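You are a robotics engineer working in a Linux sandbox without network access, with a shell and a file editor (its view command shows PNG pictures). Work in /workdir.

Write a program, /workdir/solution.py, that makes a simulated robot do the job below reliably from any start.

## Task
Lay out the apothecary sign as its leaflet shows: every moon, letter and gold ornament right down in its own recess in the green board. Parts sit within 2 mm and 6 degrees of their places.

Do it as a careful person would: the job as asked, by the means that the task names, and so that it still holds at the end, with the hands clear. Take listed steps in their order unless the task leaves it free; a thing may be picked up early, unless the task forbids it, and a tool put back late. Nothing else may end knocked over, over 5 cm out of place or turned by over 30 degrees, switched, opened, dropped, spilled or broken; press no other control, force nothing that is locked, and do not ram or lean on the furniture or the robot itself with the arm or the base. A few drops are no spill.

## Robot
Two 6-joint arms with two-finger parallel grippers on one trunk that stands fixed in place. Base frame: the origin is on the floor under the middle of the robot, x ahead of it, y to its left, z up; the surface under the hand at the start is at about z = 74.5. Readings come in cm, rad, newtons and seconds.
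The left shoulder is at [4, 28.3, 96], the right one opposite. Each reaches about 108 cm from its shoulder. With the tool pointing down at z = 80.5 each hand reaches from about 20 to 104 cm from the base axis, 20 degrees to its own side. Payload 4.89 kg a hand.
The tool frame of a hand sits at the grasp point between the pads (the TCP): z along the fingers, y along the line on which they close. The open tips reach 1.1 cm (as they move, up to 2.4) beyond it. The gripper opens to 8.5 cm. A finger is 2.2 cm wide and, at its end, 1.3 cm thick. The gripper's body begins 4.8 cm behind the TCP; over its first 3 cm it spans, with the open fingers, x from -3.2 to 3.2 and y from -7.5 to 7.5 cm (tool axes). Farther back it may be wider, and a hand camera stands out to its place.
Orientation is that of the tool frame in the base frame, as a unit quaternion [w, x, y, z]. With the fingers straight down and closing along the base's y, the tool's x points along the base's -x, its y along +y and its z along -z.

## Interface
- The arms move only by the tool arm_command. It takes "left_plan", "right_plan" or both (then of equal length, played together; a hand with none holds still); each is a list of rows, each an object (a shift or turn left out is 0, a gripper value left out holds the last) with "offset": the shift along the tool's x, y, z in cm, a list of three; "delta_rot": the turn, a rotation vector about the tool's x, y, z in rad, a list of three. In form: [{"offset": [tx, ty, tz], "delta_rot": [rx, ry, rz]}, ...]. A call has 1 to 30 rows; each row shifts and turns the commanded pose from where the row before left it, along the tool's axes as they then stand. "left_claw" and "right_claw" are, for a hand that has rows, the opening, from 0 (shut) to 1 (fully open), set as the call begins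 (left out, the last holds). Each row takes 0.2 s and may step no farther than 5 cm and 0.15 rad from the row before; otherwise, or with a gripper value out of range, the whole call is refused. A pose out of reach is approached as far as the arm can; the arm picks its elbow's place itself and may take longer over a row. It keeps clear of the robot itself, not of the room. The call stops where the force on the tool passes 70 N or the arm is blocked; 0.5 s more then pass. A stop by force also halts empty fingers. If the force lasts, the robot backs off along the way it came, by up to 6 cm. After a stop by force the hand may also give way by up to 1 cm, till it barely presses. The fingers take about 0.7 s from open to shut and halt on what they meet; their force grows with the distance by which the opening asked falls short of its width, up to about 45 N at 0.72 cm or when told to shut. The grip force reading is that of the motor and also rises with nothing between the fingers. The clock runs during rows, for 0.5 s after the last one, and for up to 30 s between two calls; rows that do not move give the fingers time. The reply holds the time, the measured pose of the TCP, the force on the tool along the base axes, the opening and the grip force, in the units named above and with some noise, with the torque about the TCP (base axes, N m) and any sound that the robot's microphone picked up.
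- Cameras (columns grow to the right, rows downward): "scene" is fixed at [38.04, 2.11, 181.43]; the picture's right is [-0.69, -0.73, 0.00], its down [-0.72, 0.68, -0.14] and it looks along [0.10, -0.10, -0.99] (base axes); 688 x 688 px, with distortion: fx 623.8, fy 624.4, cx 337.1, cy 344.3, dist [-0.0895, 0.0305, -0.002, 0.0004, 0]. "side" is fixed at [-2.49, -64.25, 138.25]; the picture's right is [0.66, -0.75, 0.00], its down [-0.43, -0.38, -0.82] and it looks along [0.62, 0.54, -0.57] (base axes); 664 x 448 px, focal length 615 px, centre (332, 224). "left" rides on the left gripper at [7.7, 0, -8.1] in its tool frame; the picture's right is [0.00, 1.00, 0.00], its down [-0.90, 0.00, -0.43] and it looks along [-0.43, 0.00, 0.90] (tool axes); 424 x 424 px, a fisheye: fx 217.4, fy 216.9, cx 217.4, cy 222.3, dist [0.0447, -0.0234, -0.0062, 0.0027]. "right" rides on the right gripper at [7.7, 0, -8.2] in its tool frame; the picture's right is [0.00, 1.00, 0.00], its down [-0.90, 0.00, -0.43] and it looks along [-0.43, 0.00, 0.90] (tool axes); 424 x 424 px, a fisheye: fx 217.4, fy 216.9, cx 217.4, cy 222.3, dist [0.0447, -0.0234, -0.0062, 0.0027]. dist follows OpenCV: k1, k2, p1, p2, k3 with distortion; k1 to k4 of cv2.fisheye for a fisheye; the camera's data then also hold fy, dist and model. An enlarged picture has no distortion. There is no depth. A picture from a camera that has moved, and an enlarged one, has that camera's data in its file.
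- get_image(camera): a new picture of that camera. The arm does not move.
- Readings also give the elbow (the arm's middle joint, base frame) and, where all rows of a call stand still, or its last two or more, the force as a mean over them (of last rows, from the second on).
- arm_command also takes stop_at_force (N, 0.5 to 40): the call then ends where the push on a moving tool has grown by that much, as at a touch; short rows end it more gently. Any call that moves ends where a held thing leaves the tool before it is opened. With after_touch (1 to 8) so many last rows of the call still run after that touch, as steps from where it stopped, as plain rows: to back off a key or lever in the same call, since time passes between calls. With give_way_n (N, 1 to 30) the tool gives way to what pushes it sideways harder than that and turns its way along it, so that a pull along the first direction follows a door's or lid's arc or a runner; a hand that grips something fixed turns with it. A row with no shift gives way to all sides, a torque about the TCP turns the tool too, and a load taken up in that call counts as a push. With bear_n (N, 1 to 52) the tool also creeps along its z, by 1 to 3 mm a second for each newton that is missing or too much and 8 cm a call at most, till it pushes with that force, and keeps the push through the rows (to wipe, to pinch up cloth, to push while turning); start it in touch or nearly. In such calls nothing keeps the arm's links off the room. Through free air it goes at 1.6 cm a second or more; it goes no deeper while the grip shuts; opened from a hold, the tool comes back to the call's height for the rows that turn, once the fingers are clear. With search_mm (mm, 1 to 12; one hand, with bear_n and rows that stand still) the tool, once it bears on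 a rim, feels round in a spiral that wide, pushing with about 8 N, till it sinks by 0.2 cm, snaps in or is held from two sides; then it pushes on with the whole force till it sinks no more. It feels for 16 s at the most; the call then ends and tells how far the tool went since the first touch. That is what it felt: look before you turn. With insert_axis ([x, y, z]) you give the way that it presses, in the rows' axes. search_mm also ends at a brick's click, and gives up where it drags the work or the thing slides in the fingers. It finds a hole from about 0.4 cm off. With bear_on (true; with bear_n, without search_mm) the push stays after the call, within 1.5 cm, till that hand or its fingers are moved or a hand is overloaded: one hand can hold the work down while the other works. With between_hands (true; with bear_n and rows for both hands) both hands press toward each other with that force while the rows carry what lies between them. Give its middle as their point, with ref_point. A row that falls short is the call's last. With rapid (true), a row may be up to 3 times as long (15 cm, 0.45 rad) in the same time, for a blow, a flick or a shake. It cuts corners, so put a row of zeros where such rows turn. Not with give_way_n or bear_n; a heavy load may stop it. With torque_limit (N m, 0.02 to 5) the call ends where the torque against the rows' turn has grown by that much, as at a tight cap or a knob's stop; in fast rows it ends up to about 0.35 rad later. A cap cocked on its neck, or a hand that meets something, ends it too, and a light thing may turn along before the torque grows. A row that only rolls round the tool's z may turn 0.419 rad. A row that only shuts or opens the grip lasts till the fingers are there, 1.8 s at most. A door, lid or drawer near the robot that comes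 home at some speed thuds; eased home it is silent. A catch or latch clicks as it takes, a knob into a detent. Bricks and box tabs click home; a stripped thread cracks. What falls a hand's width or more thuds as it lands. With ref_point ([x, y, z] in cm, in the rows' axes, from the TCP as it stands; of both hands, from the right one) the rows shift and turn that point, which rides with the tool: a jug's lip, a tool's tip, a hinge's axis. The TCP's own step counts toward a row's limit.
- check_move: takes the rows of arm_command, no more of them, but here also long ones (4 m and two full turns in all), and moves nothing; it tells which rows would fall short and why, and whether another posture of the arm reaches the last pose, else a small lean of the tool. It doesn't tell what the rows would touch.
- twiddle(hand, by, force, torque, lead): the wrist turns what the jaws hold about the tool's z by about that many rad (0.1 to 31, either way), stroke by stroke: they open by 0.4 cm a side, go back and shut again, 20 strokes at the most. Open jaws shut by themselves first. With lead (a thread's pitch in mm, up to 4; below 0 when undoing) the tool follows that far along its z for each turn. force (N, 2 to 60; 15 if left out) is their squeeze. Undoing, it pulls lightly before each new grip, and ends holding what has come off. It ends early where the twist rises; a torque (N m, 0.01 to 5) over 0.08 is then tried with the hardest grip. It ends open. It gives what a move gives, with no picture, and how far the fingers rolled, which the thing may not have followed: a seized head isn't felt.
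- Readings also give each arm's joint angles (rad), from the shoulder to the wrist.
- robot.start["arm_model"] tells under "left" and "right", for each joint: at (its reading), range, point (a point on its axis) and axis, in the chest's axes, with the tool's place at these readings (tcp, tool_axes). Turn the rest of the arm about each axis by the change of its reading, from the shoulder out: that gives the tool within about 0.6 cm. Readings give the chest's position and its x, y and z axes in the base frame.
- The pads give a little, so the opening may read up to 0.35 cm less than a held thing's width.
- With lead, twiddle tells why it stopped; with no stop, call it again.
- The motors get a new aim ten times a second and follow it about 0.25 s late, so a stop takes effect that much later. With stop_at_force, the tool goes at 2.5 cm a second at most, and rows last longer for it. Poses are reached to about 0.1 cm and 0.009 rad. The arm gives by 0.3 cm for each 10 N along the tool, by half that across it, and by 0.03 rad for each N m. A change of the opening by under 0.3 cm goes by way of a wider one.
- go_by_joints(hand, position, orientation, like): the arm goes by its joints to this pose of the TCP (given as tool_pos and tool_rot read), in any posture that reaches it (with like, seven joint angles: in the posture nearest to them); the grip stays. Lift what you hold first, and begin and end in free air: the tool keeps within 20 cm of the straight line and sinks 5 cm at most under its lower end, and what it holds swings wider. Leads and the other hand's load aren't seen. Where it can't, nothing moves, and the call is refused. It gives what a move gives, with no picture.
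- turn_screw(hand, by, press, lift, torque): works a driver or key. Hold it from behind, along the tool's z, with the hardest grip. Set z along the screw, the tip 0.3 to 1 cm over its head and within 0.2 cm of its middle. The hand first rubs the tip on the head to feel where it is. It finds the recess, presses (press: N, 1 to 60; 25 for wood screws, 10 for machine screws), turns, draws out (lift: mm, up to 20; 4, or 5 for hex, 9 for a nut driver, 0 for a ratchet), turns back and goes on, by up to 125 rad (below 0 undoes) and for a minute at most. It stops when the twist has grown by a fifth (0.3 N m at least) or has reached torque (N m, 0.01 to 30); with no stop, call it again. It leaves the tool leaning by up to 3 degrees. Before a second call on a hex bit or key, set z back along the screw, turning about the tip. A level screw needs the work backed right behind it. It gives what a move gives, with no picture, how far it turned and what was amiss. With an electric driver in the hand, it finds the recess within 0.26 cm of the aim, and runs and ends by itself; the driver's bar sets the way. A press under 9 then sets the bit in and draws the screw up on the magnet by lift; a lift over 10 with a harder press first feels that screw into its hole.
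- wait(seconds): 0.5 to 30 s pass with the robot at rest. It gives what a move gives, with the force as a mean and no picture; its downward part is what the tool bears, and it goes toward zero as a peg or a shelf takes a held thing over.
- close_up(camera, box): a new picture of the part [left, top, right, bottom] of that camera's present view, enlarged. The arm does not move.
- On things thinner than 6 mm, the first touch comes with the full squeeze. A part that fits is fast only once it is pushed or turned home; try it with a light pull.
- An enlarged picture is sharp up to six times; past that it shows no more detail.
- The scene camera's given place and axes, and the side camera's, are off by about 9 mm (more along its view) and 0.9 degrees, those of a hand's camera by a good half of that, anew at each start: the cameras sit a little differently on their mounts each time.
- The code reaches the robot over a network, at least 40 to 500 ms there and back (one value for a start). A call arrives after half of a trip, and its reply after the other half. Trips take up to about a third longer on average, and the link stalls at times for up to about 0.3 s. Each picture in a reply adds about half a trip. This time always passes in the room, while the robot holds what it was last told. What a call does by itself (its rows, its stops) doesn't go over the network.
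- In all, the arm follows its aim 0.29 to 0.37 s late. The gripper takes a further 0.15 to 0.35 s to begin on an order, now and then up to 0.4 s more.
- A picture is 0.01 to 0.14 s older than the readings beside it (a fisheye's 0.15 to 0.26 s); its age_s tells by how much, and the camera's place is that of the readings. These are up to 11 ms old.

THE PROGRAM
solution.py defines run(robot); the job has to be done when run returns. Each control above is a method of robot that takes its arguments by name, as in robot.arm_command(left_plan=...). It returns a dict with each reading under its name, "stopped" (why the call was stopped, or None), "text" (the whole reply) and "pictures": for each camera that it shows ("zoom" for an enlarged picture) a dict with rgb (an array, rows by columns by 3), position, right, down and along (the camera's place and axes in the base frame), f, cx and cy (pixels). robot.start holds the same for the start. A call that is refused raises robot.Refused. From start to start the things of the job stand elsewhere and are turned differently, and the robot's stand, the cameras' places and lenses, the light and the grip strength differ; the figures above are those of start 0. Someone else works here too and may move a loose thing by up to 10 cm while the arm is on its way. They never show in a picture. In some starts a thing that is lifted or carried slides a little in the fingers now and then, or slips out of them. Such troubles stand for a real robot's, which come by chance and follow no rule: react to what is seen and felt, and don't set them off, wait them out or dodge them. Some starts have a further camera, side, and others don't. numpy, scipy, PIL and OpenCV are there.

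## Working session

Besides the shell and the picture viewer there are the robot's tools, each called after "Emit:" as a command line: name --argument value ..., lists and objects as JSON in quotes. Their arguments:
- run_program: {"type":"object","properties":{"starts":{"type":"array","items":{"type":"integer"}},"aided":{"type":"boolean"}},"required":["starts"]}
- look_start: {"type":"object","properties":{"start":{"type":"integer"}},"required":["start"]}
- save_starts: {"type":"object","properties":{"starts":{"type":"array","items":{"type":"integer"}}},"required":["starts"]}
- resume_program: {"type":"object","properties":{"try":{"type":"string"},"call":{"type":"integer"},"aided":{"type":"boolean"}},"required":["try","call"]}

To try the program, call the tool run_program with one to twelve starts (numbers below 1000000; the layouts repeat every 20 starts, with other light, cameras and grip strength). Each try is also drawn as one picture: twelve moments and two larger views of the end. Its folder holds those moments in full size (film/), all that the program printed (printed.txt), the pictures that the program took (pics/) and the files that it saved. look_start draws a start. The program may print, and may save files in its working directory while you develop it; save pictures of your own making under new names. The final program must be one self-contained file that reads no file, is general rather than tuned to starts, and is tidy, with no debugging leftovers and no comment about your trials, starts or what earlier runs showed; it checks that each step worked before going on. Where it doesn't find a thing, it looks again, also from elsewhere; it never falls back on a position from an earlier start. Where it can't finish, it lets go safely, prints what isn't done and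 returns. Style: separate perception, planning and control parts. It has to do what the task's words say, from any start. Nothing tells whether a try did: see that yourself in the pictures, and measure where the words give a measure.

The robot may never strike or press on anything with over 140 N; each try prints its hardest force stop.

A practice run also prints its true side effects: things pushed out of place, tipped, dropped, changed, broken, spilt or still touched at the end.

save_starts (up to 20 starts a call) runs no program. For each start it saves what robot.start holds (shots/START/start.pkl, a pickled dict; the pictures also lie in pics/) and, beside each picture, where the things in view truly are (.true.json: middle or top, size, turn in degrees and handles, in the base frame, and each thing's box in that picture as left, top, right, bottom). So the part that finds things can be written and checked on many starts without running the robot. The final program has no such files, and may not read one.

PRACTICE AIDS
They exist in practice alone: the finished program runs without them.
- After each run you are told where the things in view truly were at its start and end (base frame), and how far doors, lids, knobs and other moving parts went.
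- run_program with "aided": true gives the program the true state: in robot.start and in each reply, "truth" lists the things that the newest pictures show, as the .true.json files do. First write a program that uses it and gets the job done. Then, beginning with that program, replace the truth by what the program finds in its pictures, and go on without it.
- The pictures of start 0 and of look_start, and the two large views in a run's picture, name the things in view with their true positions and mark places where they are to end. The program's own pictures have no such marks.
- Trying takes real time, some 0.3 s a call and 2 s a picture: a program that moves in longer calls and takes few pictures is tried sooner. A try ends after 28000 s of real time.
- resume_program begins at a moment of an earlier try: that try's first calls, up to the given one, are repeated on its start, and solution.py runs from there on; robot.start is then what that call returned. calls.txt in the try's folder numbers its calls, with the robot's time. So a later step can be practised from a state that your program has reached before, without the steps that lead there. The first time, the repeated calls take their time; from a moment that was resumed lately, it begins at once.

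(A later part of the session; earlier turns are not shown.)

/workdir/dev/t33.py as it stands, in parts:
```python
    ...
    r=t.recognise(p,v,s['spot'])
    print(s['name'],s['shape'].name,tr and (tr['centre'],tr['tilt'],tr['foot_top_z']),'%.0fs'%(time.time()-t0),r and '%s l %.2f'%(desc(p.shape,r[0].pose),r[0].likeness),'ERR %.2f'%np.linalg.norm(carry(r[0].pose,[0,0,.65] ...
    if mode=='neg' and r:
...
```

```bash
cd /workdir; for d in runs/024_*; do echo == $d; grep -a 'SAMPLE\|AFTER\|GONE\|NO FLING\|PICK FAILED\|DRAG\|EXAMINE False\|MISSED' $d/printed.txt | sed "s/, 'board'.*//; s/'truth': {'name': '[a-z ]*', //; s/'size': [^]]*], //; s/{'name': '[a-z ]*', //; s/'//g; s/foot_top_z//; s/SAMPLE {shape: /S /" | grep -v 'tilt: \(0\|180\),.*good: True' | cut -c1-200; done
```

```text
== runs/024_start1
[51]   PICK FAILED w 3.45
[116] S thin crescent, centre: [56.3, -5.1, 76.2], yaw: 96.0, tilt: 90, : [75.6, 76.8]}, good: True
[122]   PICK FAILED w 4.95
[138] AFTER 1 thin crescent False (55.28 -5.05 76.13 y-150.1 t86.7) centre: [55.8, -4.7, 76.2], yaw: 121.0, tilt: 90, : [75.6, 76.8]}
[145]   PICK FAILED w 4.93
[151] DRAG thin crescent (55.28 -5.05 76.13 y-150.1 t86.7) -> (57.78 -5.05 76.13 y-150.1 t86.7)
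[168] AFTER 2 thin crescent False (55.37 -5.00 76.20 y76.8 t94.7) centre: [55.5, -4.4, 76.2], yaw: 165.0, tilt: 90, : [75.6, 76.8]}
[175]   PICK FAILED w 4.37
[192] AFTER 3 thin crescent False (55.36 -5.16 76.21 y86.8 t94.5) centre: [55.4, -4.6, 76.2], yaw: 174.0, tilt: 90, : [75.6, 76.8]}
[199]   PICK FAILED w 4.64
[205] DRAG thin crescent (55.36 -5.16 76.21 y86.8 t94.5) -> (57.86 -5.16 76.21 y86.8 t94.5)
[222] AFTER 4 thin crescent False (55.42 -5.61 76.21 y99.1 t94.2) centre: [55.3, -5.0, 76.2], yaw: -173.0, tilt: 90, : [75.6, 76.8]}
[293] S crescent, centre: [63.5, -5.8, 76.2], yaw: -61.0, tilt: 35, : [74.8, 77.7]}, good: True
[299]   PICK FAILED w 5.73
[303] AFTER 1 crescent False (63.85 -6.08 75.66 y-62.8 t37.9) centre: [63.8, -5.8, 76.2], yaw: -61.0, tilt: 41, : [74.7, 77.8]}
[318] AFTER 2 crescent True (57.27 -24.74 74.50 y-119.7 t0.0) centre: [57.3, -24.8, 75.1], yaw: -120.0, tilt: 0, : [74.5, 75.8]}
[483] S letter E, centre: [62.5, -0.6, 76.6], yaw: -39.0, tilt: 20, : [75.6, 77.6]}, good: True
[510]   EXAMINE False left letter E [57.36 12.99 74.5 ] (57.36 12.99 74.50 y-91.4 t0.0)
[512] AFTER 1 letter E True (51.48 20.93 74.50 y179.2 t0.0) centre: [51.5, 20.9, 75.1], yaw: 179.0, tilt: 180, : [74.5, 75.8]}
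[559] S thick crescent, centre: [56.9, -12.6, 76.6], yaw: -158.0, tilt: 90, : [75.4, 77.7]}, good: True
[571] AFTER 1 thick crescent True (58.27 -26.59 74.50 y-150.7 t0.0) centre: [58.3, -26.7, 75.1], yaw: -151.0, tilt: 0, : [74.5, 75.8]}
== runs/024_start10
[193] S thin crescent, centre: [62.0, 10.9, 76.1], yaw: -8.0, tilt: 65, : [75.2, 77.0]}, good: True
[199]   PICK FAILED w 4.69
[215] AFTER 1 thin crescent False (62.56 10.85 75.75 y-10.0 t60.2) centre: [62.0, 10.9, 76.1], yaw: -10.0, tilt: 62, : [75.1, 77.1]}
[221]   PICK FAILED w 4.21
[227] DRAG thin crescent (62.56 10.85 75.75 y-10.0 t60.2) -> (62.56 13.35 75.75 y-10.0 t60.2)
[243] AFTER 2 thin crescent False (61.21 11.48 76.09 y7.4 t90.9) centre: [61.8, 11.4, 76.2], yaw: -5.0, tilt: 86, : [75.5, 76.8]}
[271] AFTER 3 thin crescent False (59.50 39.34 75.00 y172.4 t92.0) centre: [58.9, 39.0, 75.1], yaw: 127.0, tilt: 90, : [74.5, 75.7]}
[278]   PICK FAILED w 4.2
[284] DRAG thin crescent (59.50 39.34 75.00 y172.4 t92.0) -> (62.00 39.34 75.00 y172.4 t92.0)
[300] AFTER 4 thin crescent False (59.94 39.65 75.05 y-164.2 t92.7) centre: [59.3, 39.4, 75.1], yaw: 111.0, tilt: 90, : [74.5, 75.7]}
[327] S crescent, centre: [62.4, 10.5, 76.3], yaw: 23.0, tilt: 87, : [75.3, 77.3]}, good: True
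[356] AFTER 1 crescent False (64.18 -16.87 75.33 y-52.6 t92.3) centre: [63.5, -16.8, 75.3], yaw: -97.0, tilt: 90, : [74.5, 76.1]}
[385] AFTER 2 crescent False (63.61 -16.08 75.30 y63.0 t88.4) centre: [64.2, -15.9, 75.3], yaw: 83.0, tilt: 90, : [74.5, 76.1]}
[413] AFTER 3 crescent False (63.50 -16.34 75.29 y70.2 t88.2) centre: [64.1, -16.1, 75.3], yaw: 104.0, tilt: 90, : [74.5, 76.1]}
[441] AFTER 4 crescent False (64.99 -17.12 75.34 y13.1 t92.4) centre: [64.4, -16.8, 75.3], yaw: 52.0, tilt: 90, : [74.5, 76.1]}
[654] S thick crescent, centre: [53.3, -7.5, 76.6], yaw: 47.0, tilt: 91, : [75.3, 77.9]}, good: True
[659]   PICK FAILED w 2.77
[675] AFTER 1 thick crescent False (53.82 -7.93 76.62 y88.0 t93.7) centre: [53.2, -7.5, 76.6], yaw: 51.0, tilt: 90, : [75.4, 77.8]}
[681]   PICK FAILED w 2.31
[687] DRAG thick crescent (53.82 -7.93 76.62 y88.0 t93.7) -> (53.82 -5.43 76.62 y88.0 t93.7)
[704] AFTER 2 thick crescent False (53.99 -7.71 76.62 y92.5 t94.2) centre: [53.5, -7.3, 76.6], yaw: 49.0, tilt: 90, : [75.4, 77.7]}
[715] AFTER 3 thick crescent True (57.74 -16.57 74.55 y164.9 t0.0) centre: [57.8, -16.6, 75.2], yaw: 164.0, tilt: 180, : [74.5, 75.8]}
== runs/024_start15
[149] S thin crescent, centre: [46.9, 1.1, 76.2], yaw: 80.0, tilt: 90, : [75.6, 76.8]}, good: True
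[156]   PICK FAILED w 4.93
[173] AFTER 1 thin crescent False (46.04 1.20 76.11 y142.1 t87.5) centre: [46.6, 1.1, 76.2], yaw: 83.0, tilt: 90, : [75.6, 76.8]}
[180]   PICK FAILED w 4.63
[186] DRAG thin crescent (46.04 1.20 76.11 y142.1 t87.5) -> (45.08 3.51 76.11 y142.1 t87.5)
[203] AFTER 2 thin crescent False (45.57 1.29 76.14 y142.4 t87.0) centre: [46.1, 1.0, 76.2], yaw: 66.0, tilt: 90, : [75.6, 76.8]}
[210]   PICK FAILED w 4.78
[227] AFTER 3 thin crescent False (46.43 0.35 76.19 y-127.2 t91.5) centre: [45.8, 0.6, 76.2], yaw: -114.0, tilt: 89, : [75.1, 77.2]}
[257] AFTER 4 thin crescent False (49.35 -18.89 75.13 y116.3 t93.1) centre: [49.1, -18.3, 75.1], yaw: -158.0, tilt: 90, : [74.5, 75.7]}
[303] S crescent, centre: [50.3, 1.9, 76.4], yaw: 1.0, tilt: 87, : [75.2, 77.6]}, good: True
[333] AFTER 1 crescent False (59.90 -13.62 75.27 y-150.2 t87.7) centre: [60.5, -13.4, 75.3], yaw: 111.0, tilt: 90, : [74.5, 76.1]}
[361] AFTER 2 crescent False (61.27 -15.98 75.34 y117.1 t93.4) centre: [60.8, -15.5, 75.3], yaw: 37.0, tilt: 90, : [74.5, 76.1]}
[367]   PICK FAILED w 5.32
[383] AFTER 3 crescent False (62.28 -16.21 75.22 y-124.0 t87.3) centre: [62.6, -15.7, 75.3], yaw: -40.0, tilt: 90, : [74.5, 76.1]}
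[412] AFTER 4 crescent False (63.65 -17.06 75.34 y161.6 t93.5) centre: [63.0, -16.8, 75.3], yaw: -112.0, tilt: 90, : [74.5, 76.1]}
[506] S half moon, centre: [47.8, -3.4, 76.7], yaw: 146.0, tilt: 92, : [75.3, 78.1]}, good: True
[517] AFTER 1 half moon True (57.84 -14.06 74.54 y160.9 t0.0) centre: [57.8, -14.1, 75.1], yaw: 161.0, tilt: 180, : [74.5, 75.8]}
[568] S letter E, centre: [50.8, -8.6, 76.4], yaw: -105.0, tilt: 6, : [75.6, 77.2]}, good: True
[590] S letter E, centre: [50.5, 4.1, 76.8], yaw: 71.0, tilt: 90, : [75.6, 78.1]}, good: True
[602] AFTER 1 letter E True (56.47 -15.19 74.54 y-158.3 t0.0) centre: [56.4, -15.2, 75.1], yaw: -158.0, tilt: 0, : [74.5, 75.8]}
[631] S thick crescent, centre: [41.3, 23.6, 76.4], yaw: -30.0, tilt: 5, : [75.6, 77.3]}, good: True
== runs/024_start17
[107] S thin crescent, centre: [56.7, 0.9, 76.2], yaw: -73.0, tilt: 90, : [75.6, 76.8]}, good: True
[113]   PICK FAILED w 4.53
[129] AFTER 1 thin crescent False (55.77 0.02 76.06 y-85.1 t88.8) centre: [56.4, 0.1, 76.1], yaw: -66.0, tilt: 92, : [75.2, 77.1]}
[158] AFTER 2 thin crescent False (54.80 -17.04 75.11 y-174.1 t93.4) centre: [54.2, -17.1, 75.1], yaw: -90.0, tilt: 90, : [74.5, 75.7]}
[164]   PICK FAILED w 4.5
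[180] AFTER 3 thin crescent False (53.75 -16.67 75.02 y175.9 t87.0) centre: [54.4, -16.8, 75.1], yaw: -98.0, tilt: 90, : [74.5, 75.7]}
[186]   PICK FAILED w 4.83
[192] DRAG thin crescent (53.75 -16.67 75.02 y175.9 t87.0) -> (51.44 -15.71 75.02 y175.9 t87.0)
[208] AFTER 4 thin crescent False (51.64 -15.62 75.01 y179.9 t86.3) centre: [52.3, -15.7, 75.1], yaw: -97.0, tilt: 90, : [74.5, 75.7]}
[299] S crescent, centre: [62.5, 9.9, 76.4], yaw: 105.0, tilt: 90, : [75.6, 77.2]}, good: True
[329] AFTER 1 crescent False (58.71 -18.73 75.16 y-109.6 t88.2) centre: [59.1, -18.3, 75.3], yaw: 141.0, tilt: 90, : [74.5, 76.1]}
[341] AFTER 2 crescent True (59.07 -18.45 74.51 y176.7 t0.0) centre: [59.1, -18.5, 75.1], yaw: 176.0, tilt: 180, : [74.5, 75.8]}
[387] S letter I, centre: [61.3, 8.0, 76.4], yaw: 150.0, tilt: 90, : [75.6, 77.3]}, good: True
[399] AFTER 1 letter I True (57.05 33.44 74.51 y28.3 t0.0) centre: [57.2, 33.4, 75.3], yaw: 28.0, tilt: 169, : [74.5, 76.1]}
[448] S half moon, centre: [63.6, 19.7, 76.7], yaw: -27.0, tilt: 90, : [75.6, 77.8]}, good: True
[476] AFTER 1 half moon False (59.10 34.82 75.55 y-56.0 t92.1) centre: [58.5, 35.0, 75.6], yaw: -32.0, tilt: 90, : [74.5, 76.7]}
[504] AFTER 2 half moon False (58.99 34.69 75.54 y-50.8 t92.0) centre: [58.4, 34.8, 75.6], yaw: 153.0, tilt: 90, : [74.5, 76.7]}
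[533] AFTER 3 half moon False (57.76 35.67 75.44 y88.1 t88.6) centre: [58.3, 35.9, 75.6], yaw: 15.0, tilt: 90, : [74.5, 76.7]}
[561] AFTER 4 half moon False (59.22 35.00 75.54 y9.6 t92.2) centre: [58.7, 35.2, 75.6], yaw: 59.0, tilt: 90, : [74.5, 76.7]}
== runs/024_start2
[113] S thin crescent, centre: [61.2, -9.7, 76.0], yaw: 120.0, tilt: 88, : [75.2, 76.8]}, good: True
[119]   PICK FAILED w 4.07
[135] AFTER 1 thin crescent False (62.03 -9.61 76.13 y172.2 t95.3) centre: [61.5, -9.7, 76.0], yaw: 146.0, tilt: 88, : [75.4, 76.7]}
[141]   PICK FAILED w 4.31
[147] DRAG thin crescent (62.03 -9.61 76.13 y172.2 t95.3) -> (62.03 -7.11 76.13 y172.2 t95.3)
[163] AFTER 2 thin crescent False (62.21 -9.73 76.07 y55.5 t88.6) centre: [61.6, -9.8, 76.1], yaw: 27.0, tilt: 95, : [75.3, 76.8]}
[170]   PICK FAILED w 4.52
[187] AFTER 3 thin crescent False (61.55 -10.38 76.21 y64.1 t98.0) centre: [62.2, -10.1, 76.1], yaw: 56.0, tilt: 102, : [75.2, 77.0]}
[215] AFTER 4 thin crescent False (70.80 -36.69 75.07 y-172.3 t86.5) centre: [71.5, -36.7, 75.1], yaw: -86.0, tilt: 90, : [74.5, 75.7]}
[270]   MOVE MISSED (28.00 -55.00 100.00 y0.0 t0.0) (28.33 -55.03 99.58 y0.3 t0.5)
[306] S crescent, centre: [69.5, -10.5, 76.4], yaw: -158.0, tilt: 90, : [75.6, 77.2]}, good: True
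[312]   PICK FAILED w 5.69
[328] AFTER 1 crescent False (68.84 -8.96 76.39 y103.8 t86.2) centre: [69.0, -9.6, 76.4], yaw: -166.0, tilt: 90, : [75.6, 77.2]}
[334]   PICK FAILED w 5.71
[340] DRAG crescent (68.84 -8.96 76.39 y103.8 t86.2) -> (68.84 -11.46 76.39 y103.8 t86.2)
[357] AFTER 2 crescent False (69.04 -12.56 76.48 y101.3 t93.9) centre: [69.0, -11.9, 76.4], yaw: -174.0, tilt: 90, : [75.6, 77.2]}
[368]   MOVE MISSED (62.87 17.94 84.56 y-10.0 t0.0) (62.49 17.69 84.28 y-10.3 t0.1)
[387] AFTER 3 crescent False (63.09 20.32 75.25 y81.8 t86.0) centre: [63.0, 19.7, 75.3], yaw: 169.0, tilt: 90, : [74.5, 76.1]}
[393]   PICK FAILED w 2.01
[398] DRAG crescent (63.09 20.32 75.25 y81.8 t86.0) -> (65.59 20.32 75.25 y81.8 t86.0)
[414]   EXAMINE False left crescent [65.59 20.32 75.25] (65.59 20.32 75.25 y81.8 t86.0)
[420]   MOVE MISSED (61.87 33.60 84.56 y-95.3 t0.0) (61.83 33.54 84.06 y-95.2 t0.1)
[432] AFTER 4 crescent False (60.99 25.47 75.23 y85.6 t86.5) centre: [60.9, 24.9, 75.3], yaw: 172.0, tilt: 90, : [74.5, 76.1]}
[503] S letter I, centre: [68.0, -0.8, 76.2], yaw: -71.0, tilt: 17, : [75.1, 77.4]}, good: True
[516] AFTER 1 letter I True (64.90 15.71 74.56 y88.9 t0.0) centre: [64.9, 15.7, 75.1], yaw: 89.0, tilt: 0, : [74.5, 75.8]}
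[636] S thick crescent, centre: [60.4, -11.7, 76.7], yaw: 127.0, tilt: 47, : [75.2, 78.2]}, good: True
[665] AFTER 1 thick crescent False (60.96 -33.74 75.53 y36.0 t94.0) centre: [61.0, -33.1, 75.5], yaw: -4.0, tilt: 90, : [74.3, 76.6]}
[676] AFTER 2 thick crescent True (60.93 -33.80 74.56 y-153.2 t0.0) centre: [61.0, -33.8, 75.1], yaw: -153.0, tilt: 180, : [74.5, 75.8]}
[698] S thick crescent, centre: [65.7, -6.9, 77.4], yaw: 157.0, tilt: 90, : [76.2, 78.5]}, good: True
[727] AFTER 1 thick crescent False (63.46 -32.81 75.39 y140.1 t86.5) centre: [64.1, -32.7, 75.5], yaw: 102.0, tilt: 90, : [74.3, 76.6]}
[738] AFTER 2 thick crescent True (61.91 -33.60 74.56 y168.1 t0.0) centre: [61.9, -33.6, 75.1], yaw: 168.0, tilt: 0, : [74.5, 75.8]}
== runs/024_start7
[175] S thin crescent, centre: [53.7, -10.9, 76.3], yaw: 143.0, tilt: 131, : [75.2, 77.3]}, good: True
[181]   PICK FAILED w 5.26
[197] AFTER 1 thin crescent False (52.62 -10.04 76.14 y17.4 t86.9) centre: [53.2, -10.4, 76.2], yaw: -123.0, tilt: 90, : [75.6, 76.8]}
[226] AFTER 2 thin crescent False (64.49 7.26 75.05 y-24.1 t87.7) centre: [65.2, 7.2, 75.1], yaw: -90.0, tilt: 90, : [74.5, 75.7]}
[254] AFTER 3 thin crescent False (64.50 6.18 75.08 y-21.6 t87.5) centre: [65.2, 6.1, 75.1], yaw: -100.0, tilt: 90, : [74.5, 75.7]}
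[256]   MOVE MISSED (64.79 4.51 84.53 y85.0 t20.2) (64.26 4.60 84.43 y84.9 t20.3)
[257]   PICK FAILED w 2.08
[263] DRAG thin crescent (64.50 6.18 75.08 y-21.6 t87.5) -> (67.00 6.18 75.08 y-21.6 t87.5)
[281] AFTER 4 thin crescent False (68.27 5.98 75.09 y-38.3 t92.6) centre: [67.7, 6.0, 75.1], yaw: -96.0, tilt: 90, : [74.5, 75.7]}
[307] S crescent, centre: [62.1, -11.0, 76.3], yaw: -41.0, tilt: 110, : [75.3, 77.3]}, good: True
[337] AFTER 1 crescent False (49.42 -37.45 75.24 y143.4 t86.7) centre: [50.0, -37.8, 75.3], yaw: 58.0, tilt: 90, : [74.5, 76.1]}
[346]   MOVE MISSED (47.78 -39.14 84.53 y90.0 t41.6) (47.75 -39.13 79.70 y90.0 t41.5)
[347]   MOVE MISSED (47.75 -39.13 84.53 y90.0 t41.5) (47.76 -39.13 79.70 y90.0 t41.5)
[349]   MOVE MISSED (47.76 -39.13 84.53 y90.0 t41.5) (47.76 -39.13 79.70 y90.0 t41.5)
[351]   MOVE MISSED (47.76 -39.13 84.53 y90.0 t41.5) (47.76 -39.13 79.70 y90.0 t41.5)
[354]   MOVE MISSED (47.76 -39.13 84.53 y90.0 t41.5) (47.75 -39.13 79.70 y90.0 t41.5)
[356]   MOVE MISSED (47.75 -39.13 84.53 y90.0 t41.5) (47.76 -39.13 79.70 y90.0 t41.5)
[358]   MOVE MISSED (47.76 -39.13 84.53 y90.0 t41.5) (47.76 -39.13 79.70 y90.0 t41.5)
[360]   MOVE MISSED (47.76 -39.13 84.53 y90.0 t41.5) (47.75 -39.13 79.70 y90.0 t41.5)
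[362]   MOVE MISSED (47.75 -39.13 84.53 y90.0 t41.5) (47.76 -39.13 79.70 y90.0 t41.5)
[364]   MOVE MISSED (47.76 -39.13 84.53 y90.0 t41.5) (47.76 -39.13 79.70 y90.0 t41.5)
[365] AFTER 2 crescent False (51.08 -38.77 75.36 y147.0 t88.1) centre: [51.9, -38.9, 75.3], yaw: 77.0, tilt: 90, : [74.5, 76.1]}
[366]   MOVE MISSED (47.76 -39.13 84.53 y90.0 t41.5) (47.76 -39.13 79.70 y90.0 t41.5)
[367]   MOVE MISSED (46.11 -39.14 84.53 y90.0 t41.5) (47.75 -39.13 79.70 y90.0 t41.5)
[367]   PICK FAILED w 2.16
[368]   MOVE MISSED (47.75 -39.13 84.53 y90.0 t41.5) (47.76 -39.13 79.70 y90.0 t41.5)
[385] AFTER 3 crescent False (51.29 -38.76 75.21 y171.2 t87.0) centre: [51.9, -38.9, 75.3], yaw: 77.0, tilt: 90, : [74.5, 76.1]}
[394]   MOVE MISSED (47.74 -37.84 84.53 y-88.0 t41.6) (47.70 -37.86 79.89 y-88.3 t41.4)
[395]   MOVE MISSED (47.70 -37.86 84.53 y-88.3 t41.4) (47.71 -37.86 79.90 y-88.3 t41.4)
[397]   MOVE MISSED (47.71 -37.86 84.53 y-88.3 t41.4) (47.74 -37.85 80.03 y-88.3 t41.4)
[399]   MOVE MISSED (47.74 -37.85 84.53 y-88.3 t41.4) (47.74 -37.85 80.01 y-88.3 t41.4)
[402]   MOVE MISSED (47.74 -37.85 84.53 y-88.3 t41.4) (47.74 -37.85 80.01 y-88.3 t41.4)
[404]   MOVE MISSED (47.74 -37.85 84.53 y-88.3 t41.4) (47.74 -37.85 80.01 y-88.3 t41.4)
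[406]   MOVE MISSED (47.74 -37.85 84.53 y-88.3 t41.4) (47.74 -37.85 80.01 y-88.3 t41.4)
[408]   MOVE MISSED (47.74 -37.85 84.53 y-88.3 t41.4) (47.74 -37.85 80.01 y-88.3 t41.4)
[410]   MOVE MISSED (47.74 -37.85 84.53 y-88.3 t41.4) (47.74 -37.85 80.01 y-88.3 t41.4)
[412]   MOVE MISSED (47.74 -37.85 84.53 y-88.3 t41.4) (47.74 -37.85 80.01 y-88.3 t41.4)
[413] AFTER 4 crescent False (51.45 -38.14 75.39 y-143.8 t88.1) centre: [52.2, -38.0, 75.3], yaw: 111.0, tilt: 90, : [74.5, 76.1]}
[414]   MOVE MISSED (47.74 -37.85 84.53 y-88.3 t41.4) (47.74 -37.85 80.01 y-88.3 t41.4)
[416]   MOVE MISSED (47.74 -37.85 84.53 y-88.3 t41.4) (47.74 -37.85 80.01 y-88.3 t41.4)
[418]   MOVE MISSED (47.74 -37.85 84.53 y-88.3 t41.4) (47.74 -37.85 80.01 y-88.3 t41.4)
[421]   MOVE MISSED (47.74 -37.85 84.53 y-88.3 t41.4) (47.74 -37.85 80.01 y-88.3 t41.4)
[423]   MOVE MISSED (47.74 -37.85 84.53 y-88.3 t41.4) (47.74 -37.85 80.01 y-88.3 t41.4)
[425]   MOVE MISSED (47.74 -37.85 84.53 y-88.3 t41.4) (47.74 -37.85 80.01 y-88.3 t41.4)
[427]   MOVE MISSED (47.74 -37.85 84.53 y-88.3 t41.4) (47.74 -37.85 80.01 y-88.3 t41.4)
[428]   EXAMINE False right letter I [ 80.94 -41.29  75.93] (81.57 -41.75 74.53 y8.2 t0.0)
[429]   MOVE MISSED (47.74 -37.85 84.53 y-88.3 t41.4) (47.74 -37.85 80.01 y-88.3 t41.4)
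[431]   MOVE MISSED (47.74 -37.85 84.53 y-88.3 t41.4) (47.74 -37.85 80.01 y-88.3 t41.4)
[433]   MOVE MISSED (47.74 -37.85 84.53 y-88.3 t41.4) (47.74 -37.85 80.01 y-88.3 t41.4)
[435]   MOVE MISSED (47.74 -37.85 84.53 y-88.3 t41.4) (47.74 -37.85 80.01 y-88.3 t41.4)
[437]   MOVE MISSED (47.74 -37.85 84.53 y-88.3 t41.4) (47.74 -37.85 80.01 y-88.3 t41.4)
[439]   MOVE MISSED (47.74 -37.85 84.53 y-88.3 t41.4) (47.74 -37.85 80.01 y-88.3 t41.4)
[440]   EXAMINE False right letter I [ 48.93 -42.97  75.93] (81.57 -41.75 74.53 y8.2 t0.0)
[441]   MOVE MISSED (47.74 -37.85 84.53 y-88.3 t41.4) (47.74 -37.85 80.01 y-88.3 t41.4)
[443]   MOVE MISSED (47.74 -37.85 84.53 y-88.3 t41.4) (47.74 -37.85 80.01 y-88.3 t41.4)
[445]   MOVE MISSED (47.74 -37.85 84.53 y-88.3 t41.4) (47.74 -37.85 80.01 y-88.3 t41.4)
[447]   MOVE MISSED (47.74 -37.85 84.53 y-88.3 t41.4) (47.74 -37.85 80.01 y-88.3 t41.4)
[449]   MOVE MISSED (47.74 -37.85 84.53 y-88.3 t41.4) (47.74 -37.85 80.01 y-88.3 t41.4)
[451]   MOVE MISSED (47.74 -37.85 84.53 y-88.3 t41.4) (47.74 -37.85 80.01 y-88.3 t41.4)
[453]   MOVE MISSED (47.74 -37.85 84.53 y-88.3 t41.4) (47.74 -37.85 80.01 y-88.3 t41.4)
[454]   MOVE MISSED (46.09 -37.89 84.53 y-88.3 t41.4) (47.74 -37.85 80.01 y-88.3 t41.4)
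[454]   PICK FAILED w 2.15
[454] NO FLING
[455]   MOVE MISSED (47.74 -37.85 84.53 y-88.3 t41.4) (47.74 -37.85 80.01 y-88.3 t41.4)
[457]   MOVE MISSED (47.74 -37.85 84.53 y-88.3 t41.4) (47.74 -37.85 80.01 y-88.3 t41.4)
[458]   MOVE MISSED (46.09 -37.89 84.53 y-88.3 t41.4) (47.74 -37.85 80.01 y-88.3 t41.4)
[458]   PICK FAILED w 2.15
[458] NO FLING
[459]   MOVE MISSED (47.74 -37.85 84.53 y-88.3 t41.4) (47.74 -37.85 80.01 y-88.3 t41.4)
[461]   MOVE MISSED (47.74 -37.85 84.53 y-88.3 t41.4) (47.74 -37.85 80.01 y-88.3 t41.4)
[463]   MOVE MISSED (47.74 -37.85 84.53 y-88.3 t41.4) (47.74 -37.85 80.01 y-88.3 t41.4)
[466]   MOVE MISSED (47.74 -37.85 84.53 y-88.3 t41.4) (47.74 -37.85 80.01 y-88.3 t41.4)
[468]   MOVE MISSED (47.74 -37.85 84.53 y-88.3 t41.4) (47.74 -37.85 80.01 y-88.3 t41.4)
[470]   MOVE MISSED (47.74 -37.85 84.53 y-88.3 t41.4) (47.74 -37.85 80.01 y-88.3 t41.4)
[472]   MOVE MISSED (47.74 -37.85 84.53 y-88.3 t41.4) (47.74 -37.85 80.01 y-88.3 t41.4)
[474]   MOVE MISSED (47.74 -37.85 84.53 y-88.3 t41.4) (47.74 -37.85 80.01 y-88.3 t41.4)
[476]   MOVE MISSED (47.74 -37.85 84.53 y-88.3 t41.4) (47.74 -37.85 80.01 y-88.3 t41.4)
```

```bash
cd /workdir; grep -a '^\[3[3-6][0-9]\]\|^\[38[5-9]\]\|^\[39[0-6]\]' runs/024_start7/printed.txt | cut -c1-220 | head -70; sed -n '344,348p' runs/024_start7/calls.txt | cut -c1-600; ls runs/024_start7 runs/024_start7/film
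```

```text
[337]   tumbled crescent 6 [ 49.77 -37.72  75.83] (50.21 -37.94 75.48 y-32.2 t106.9) 0.46 (51.26 -38.60 75.10 y-32.1 t73.0) 0.40 (51.25 -38.65 75.05 y-25.1 t71.5) 0.39
[337]   pale (49.42 -37.45 75.24 y143.4 t86.7) 0.81 (49.42 -37.45 75.24 y143.4 t86.7) 0.81
[337]   EXAMINE True right crescent [ 49.77 -37.72  75.93] (49.42 -37.45 75.24 y143.4 t86.7)
[337]   LOCATE True right crescent (50.80 -38.39 74.53 y-29.3 t0.0) -> (49.42 -37.45 75.24 y143.4 t86.7)
[337] AFTER 1 crescent False (49.42 -37.45 75.24 y143.4 t86.7) {'name': 'crescent moon', 'centre': [50.0, -37.8, 75.3], 'size': [1.6, 4.1, 1.3], 'yaw': 58.0, 'tilt': 90, 'foot_top_z': [74.5, 76.1]}
[337] PLAN crescent (49.42 -37.45 75.24 y143.4 t86.7) right g(2.53 1.68 0.65 y-69.7 t90.0) w1.30 o2.90 m-0.57 s-5.08 ASIDE
[341]   free_spot (49.44 -39.16 77.88 y90.0 t41.6)
[346]   MOVE MISSED (47.78 -39.14 84.53 y90.0 t41.6) (47.75 -39.13 79.70 y90.0 t41.5)
[346]   PUT DOWN
[347]   MOVE MISSED (47.75 -39.13 84.53 y90.0 t41.5) (47.76 -39.13 79.70 y90.0 t41.5)
[349]   MOVE MISSED (47.76 -39.13 84.53 y90.0 t41.5) (47.76 -39.13 79.70 y90.0 t41.5)
[351]   MOVE MISSED (47.76 -39.13 84.53 y90.0 t41.5) (47.76 -39.13 79.70 y90.0 t41.5)
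[353]   changes [39.7 -44.6] [48.5 -44.4] [-3.2 -43.8] [1.1 -35.4] [23.3 -40.6] [51.9 -38.1] [37.1 -34.9] [7.7 -28.5]
[354]   MOVE MISSED (47.76 -39.13 84.53 y90.0 t41.5) (47.75 -39.13 79.70 y90.0 t41.5)
[356]   MOVE MISSED (47.75 -39.13 84.53 y90.0 t41.5) (47.76 -39.13 79.70 y90.0 t41.5)
[358]   MOVE MISSED (47.76 -39.13 84.53 y90.0 t41.5) (47.76 -39.13 79.70 y90.0 t41.5)
[360]   MOVE MISSED (47.76 -39.13 84.53 y90.0 t41.5) (47.75 -39.13 79.70 y90.0 t41.5)
[362]   MOVE MISSED (47.75 -39.13 84.53 y90.0 t41.5) (47.76 -39.13 79.70 y90.0 t41.5)
[364]   MOVE MISSED (47.76 -39.13 84.53 y90.0 t41.5) (47.76 -39.13 79.70 y90.0 t41.5)
[365]   tumbled crescent 6 [ 51.92 -38.13  75.83] (51.61 -38.42 74.86 y-71.0 t91.7) 0.58 (53.96 -38.14 73.57 y-5.6 t102.7) 0.49 (51.75 -38.12 74.76 y39.2 t91.1) 0.39
[365]   pale (51.08 -38.77 75.36 y147.0 t88.1) 0.83 (52.33 -39.09 75.40 y150.3 t91.8) 0.83
[365]   EXAMINE True right crescent [ 51.92 -38.13  75.93] (51.08 -38.77 75.36 y147.0 t88.1)
[365] AFTER 2 crescent False (51.08 -38.77 75.36 y147.0 t88.1) {'name': 'crescent moon', 'centre': [51.9, -38.9, 75.3], 'size': [1.6, 4.1, 1.3], 'yaw': 77.0, 'tilt': 90, 'foot_top_z': [74.5, 76.1]}
[365] PLAN crescent (51.08 -38.77 75.36 y147.0 t88.1) right g(2.26 1.95 0.65 y130.8 t90.0) w1.30 o2.22 m-0.37 s-5.20 ASIDE
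[366]   MOVE MISSED (47.76 -39.13 84.53 y90.0 t41.5) (47.76 -39.13 79.70 y90.0 t41.5)
[367]   MOVE MISSED (46.11 -39.14 84.53 y90.0 t41.5) (47.75 -39.13 79.70 y90.0 t41.5)
[367]   PICK FAILED w 2.16
[368]   MOVE MISSED (47.75 -39.13 84.53 y90.0 t41.5) (47.76 -39.13 79.70 y90.0 t41.5)
[385]   tumbled crescent 6 [ 51.08 -38.77  75.83] (52.03 -38.95 75.61 y-16.1 t118.1) 0.36 (51.91 -38.89 75.71 y-22.9 t111.5) 0.30 (51.46 -38.81 76.19 y38.6 t94.8) 0.30
[385]   pale (51.29 -38.76 75.21 y171.2 t87.0) 0.80 (51.29 -38.76 75.21 y171.2 t87.0) 0.80
[385]   EXAMINE True right crescent [ 51.08 -38.77  75.36] (51.29 -38.76 75.21 y171.2 t87.0)
[385] AFTER 3 crescent False (51.29 -38.76 75.21 y171.2 t87.0) {'name': 'crescent moon', 'centre': [51.9, -38.9, 75.3], 'size': [1.6, 4.1, 1.3], 'yaw': 77.0, 'tilt': 90, 'foot_top_z': [74.5, 76.1]}
[385] PLAN crescent (51.29 -38.76 75.21 y171.2 t87.0) right g(2.53 -1.68 0.65 y69.7 t90.0) w1.30 o2.90 m-0.57 s-5.38 ASIDE
[389]   free_spot (49.38 -37.79 77.89 y-88.0 t41.6)
[394]   MOVE MISSED (47.74 -37.84 84.53 y-88.0 t41.6) (47.70 -37.86 79.89 y-88.3 t41.4)
[394]   PUT DOWN
[395]   MOVE MISSED (47.70 -37.86 84.53 y-88.3 t41.4) (47.71 -37.86 79.90 y-88.3 t41.4)
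344 719.7 s arm_command
345 721.9 s arm_command
346 723.6 s arm_command
347 724.4 s arm_command
348 724.5 s close_up
runs/024_start7:
calls.txt
film
film.png
pics
printed.txt
solution.py

runs/024_start7/film:
00_0s.png
01_33s.png
02_70s.png
03_125s.png
04_180s.png
05_256s.png
06_352s.png
07_489s.png
08_611s.png
09_728s.png
10_829s.png
11_886s.png
```

```bash
cd /workdir; grep -a -B6 -A3 'MOVE MISSED' runs/024_start2/printed.txt | cut -c1-200; grep -a '^\[25[4-7]\]' runs/024_start7/printed.txt | cut -c1-200
```

```text
[239] SAMPLE {'shape': 'crescent', 'truth': {'name': 'crescent moon', 'centre': [60.0, -10.5, 76.2], 'size': [1.6, 4.1, 1.3], 'yaw': -88.0, 'tilt': 0, 'foot_top_z': [75.6, 76.9]}, 'good': True, 'board
[239] PLAN crescent (59.90 -10.48 75.66 y-88.0 t0.0) right g(-0.14 0.00 2.99 y90.0 t0.0) w1.33 o2.33 m0.76 s-0.53 
[261]   tumbled crescent 6 [65.94 -3.54 76.86] (65.65 -3.68 75.64 y-113.1 t2.3) 0.79 (66.29 -3.36 76.11 y-80.7 t100.2) 0.34 (66.11 -3.43 76.27 y-77.5 t99.3) 0.29
[261]   EXAMINE True right crescent [65.94 -3.54 76.3 ] (65.65 -3.68 75.64 y-113.1 t2.3)
[261] SAMPLE {'shape': 'crescent', 'truth': {'name': 'crescent moon', 'centre': [65.7, -3.6, 76.3], 'size': [1.6, 4.1, 1.3], 'yaw': -111.0, 'tilt': 0, 'foot_top_z': [75.6, 76.9]}, 'good': True, 'board
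[261] PLAN crescent (65.65 -3.68 75.66 y-113.1 t0.0) right g(-0.14 0.00 2.99 y90.0 t0.0) w1.33 o2.24 m0.76 s-0.70 
[270]   MOVE MISSED (28.00 -55.00 100.00 y0.0 t0.0) (28.33 -55.03 99.58 y0.3 t0.5)
[284]   tumbled crescent 6 [61.09 -8.74 76.86] (60.88 -8.62 75.67 y82.3 t0.6) 0.92 (60.88 -8.62 75.67 y82.3 t0.6) 0.92 (60.88 -8.62 75.67 y82.3 t0.6) 0.92
[284]   EXAMINE True right crescent [61.09 -8.74 76.2 ] (60.88 -8.62 75.67 y82.3 t0.6)
[284] SAMPLE {'shape': 'crescent', 'truth': {'name': 'crescent moon', 'centre': [60.9, -8.6, 76.2], 'size': [1.6, 4.1, 1.3], 'yaw': 83.0, 'tilt': 180, 'foot_top_z': [75.6, 76.9]}, 'good': True, 'board
--
[357]   LOCATE True right crescent (68.84 -11.46 76.39 y103.8 t86.2) -> (69.04 -12.56 76.48 y101.3 t93.9)
[357] AFTER 2 crescent False (69.04 -12.56 76.48 y101.3 t93.9) {'name': 'crescent moon', 'centre': [69.0, -11.9, 76.4], 'size': [1.6, 4.1, 1.3], 'yaw': -174.0, 'tilt': 90, 'foot_top_z': [75.6, 77.2]}
[357]   NOT SEATED
[357] PLAN crescent (69.04 -12.56 76.48 y101.3 t93.9) right g(2.29 -1.90 0.65 y50.3 t90.0) w1.30 o2.16 m-0.40 s-5.24 ASIDE
[361]   free_spot (61.57 16.74 77.91 y-50.6 t44.8)
[366]   PUT DOWN
[368]   MOVE MISSED (62.87 17.94 84.56 y-10.0 t0.0) (62.49 17.69 84.28 y-10.3 t0.1)
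[375]   changes [63.0 19.5]
[387]   tumbled crescent 6 [63.04 19.54 75.86] (62.15 18.37 75.20 y-75.6 t74.6) 0.47 (62.46 18.37 74.93 y-95.9 t63.2) 0.33 (62.61 18.71 75.77 y-40.1 t85.2) 0.30
[387]   pale (63.09 20.32 75.25 y81.8 t86.0) 0.78 (63.09 20.32 75.25 y81.8 t86.0) 0.78
--
[398] DRAG crescent (63.09 20.32 75.25 y81.8 t86.0) -> (65.59 20.32 75.25 y81.8 t86.0)
[402]   MEASURE FAILED left crescent (65.59 20.32 75.25 y81.8 t86.0) d [0.0 0.0 0.0] l 0.00
[414]   tumbled crescent 6 [65.59 20.32 75.86] (67.80 24.06 74.67 y55.9 t63.6) 0.06 (67.66 23.53 74.91 y69.6 t64.8) 0.00 (66.67 22.34 77.64 y114.4 t97.8) -0.02
[414]   pale
[414]   EXAMINE False left crescent [65.59 20.32 75.25] (65.59 20.32 75.25 y81.8 t86.0)
[419]   changes [61.0 24.6]
[420]   MOVE MISSED (61.87 33.60 84.56 y-95.3 t0.0) (61.83 33.54 84.06 y-95.2 t0.1)
[432]   tumbled crescent 6 [61.03 24.64 75.86] (60.87 25.94 75.71 y67.7 t81.0) 0.43 (60.83 25.95 75.71 y63.9 t81.1) 0.43 (60.69 23.71 75.83 y-95.8 t87.0) 0.29
[432]   pale (60.99 25.47 75.23 y85.6 t86.5) 0.79 (60.99 25.47 75.23 y85.6 t86.5) 0.79
[432]   EXAMINE True left crescent [61.03 24.64 75.96] (60.99 25.47 75.23 y85.6 t86.5)
[254]   tumbled thin crescent 6 [65.18  5.96 75.83] (64.52 6.13 75.15 y120.1 t90.5) 0.59 (64.89 6.02 74.73 y-142.0 t91.3) 0.32 (65.99 5.98 74.84 y164.7 t103.0) 0.00
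[254]   pale (64.50 6.18 75.08 y-21.6 t87.5) 0.77 (64.50 6.18 75.08 y-21.6 t87.5) 0.77
[254]   EXAMINE True left thin crescent [65.18  5.96 75.93] (64.50 6.18 75.08 y-21.6 t87.5)
[254]   LOCATE True left thin crescent (63.83 6.62 74.53 y-29.0 t0.0) -> (64.50 6.18 75.08 y-21.6 t87.5)
[254] AFTER 3 thin crescent False (64.50 6.18 75.08 y-21.6 t87.5) {'name': 'thin crescent moon', 'centre': [65.2, 6.1, 75.1], 'size': [1.2, 3.7, 1.3], 'yaw': -100.0, 'tilt': 90, 'foot_top_z': [74.5, 7
[254] PLAN thin crescent (64.50 6.18 75.08 y-21.6 t87.5) right g(-2.40 -0.90 0.65 y110.8 t90.0) w1.30 o2.08 m-0.29 s-5.75 ASIDE
[256]   MOVE MISSED (64.79 4.51 84.53 y85.0 t20.2) (64.26 4.60 84.43 y84.9 t20.3)
[257]   PICK FAILED w 2.08
```

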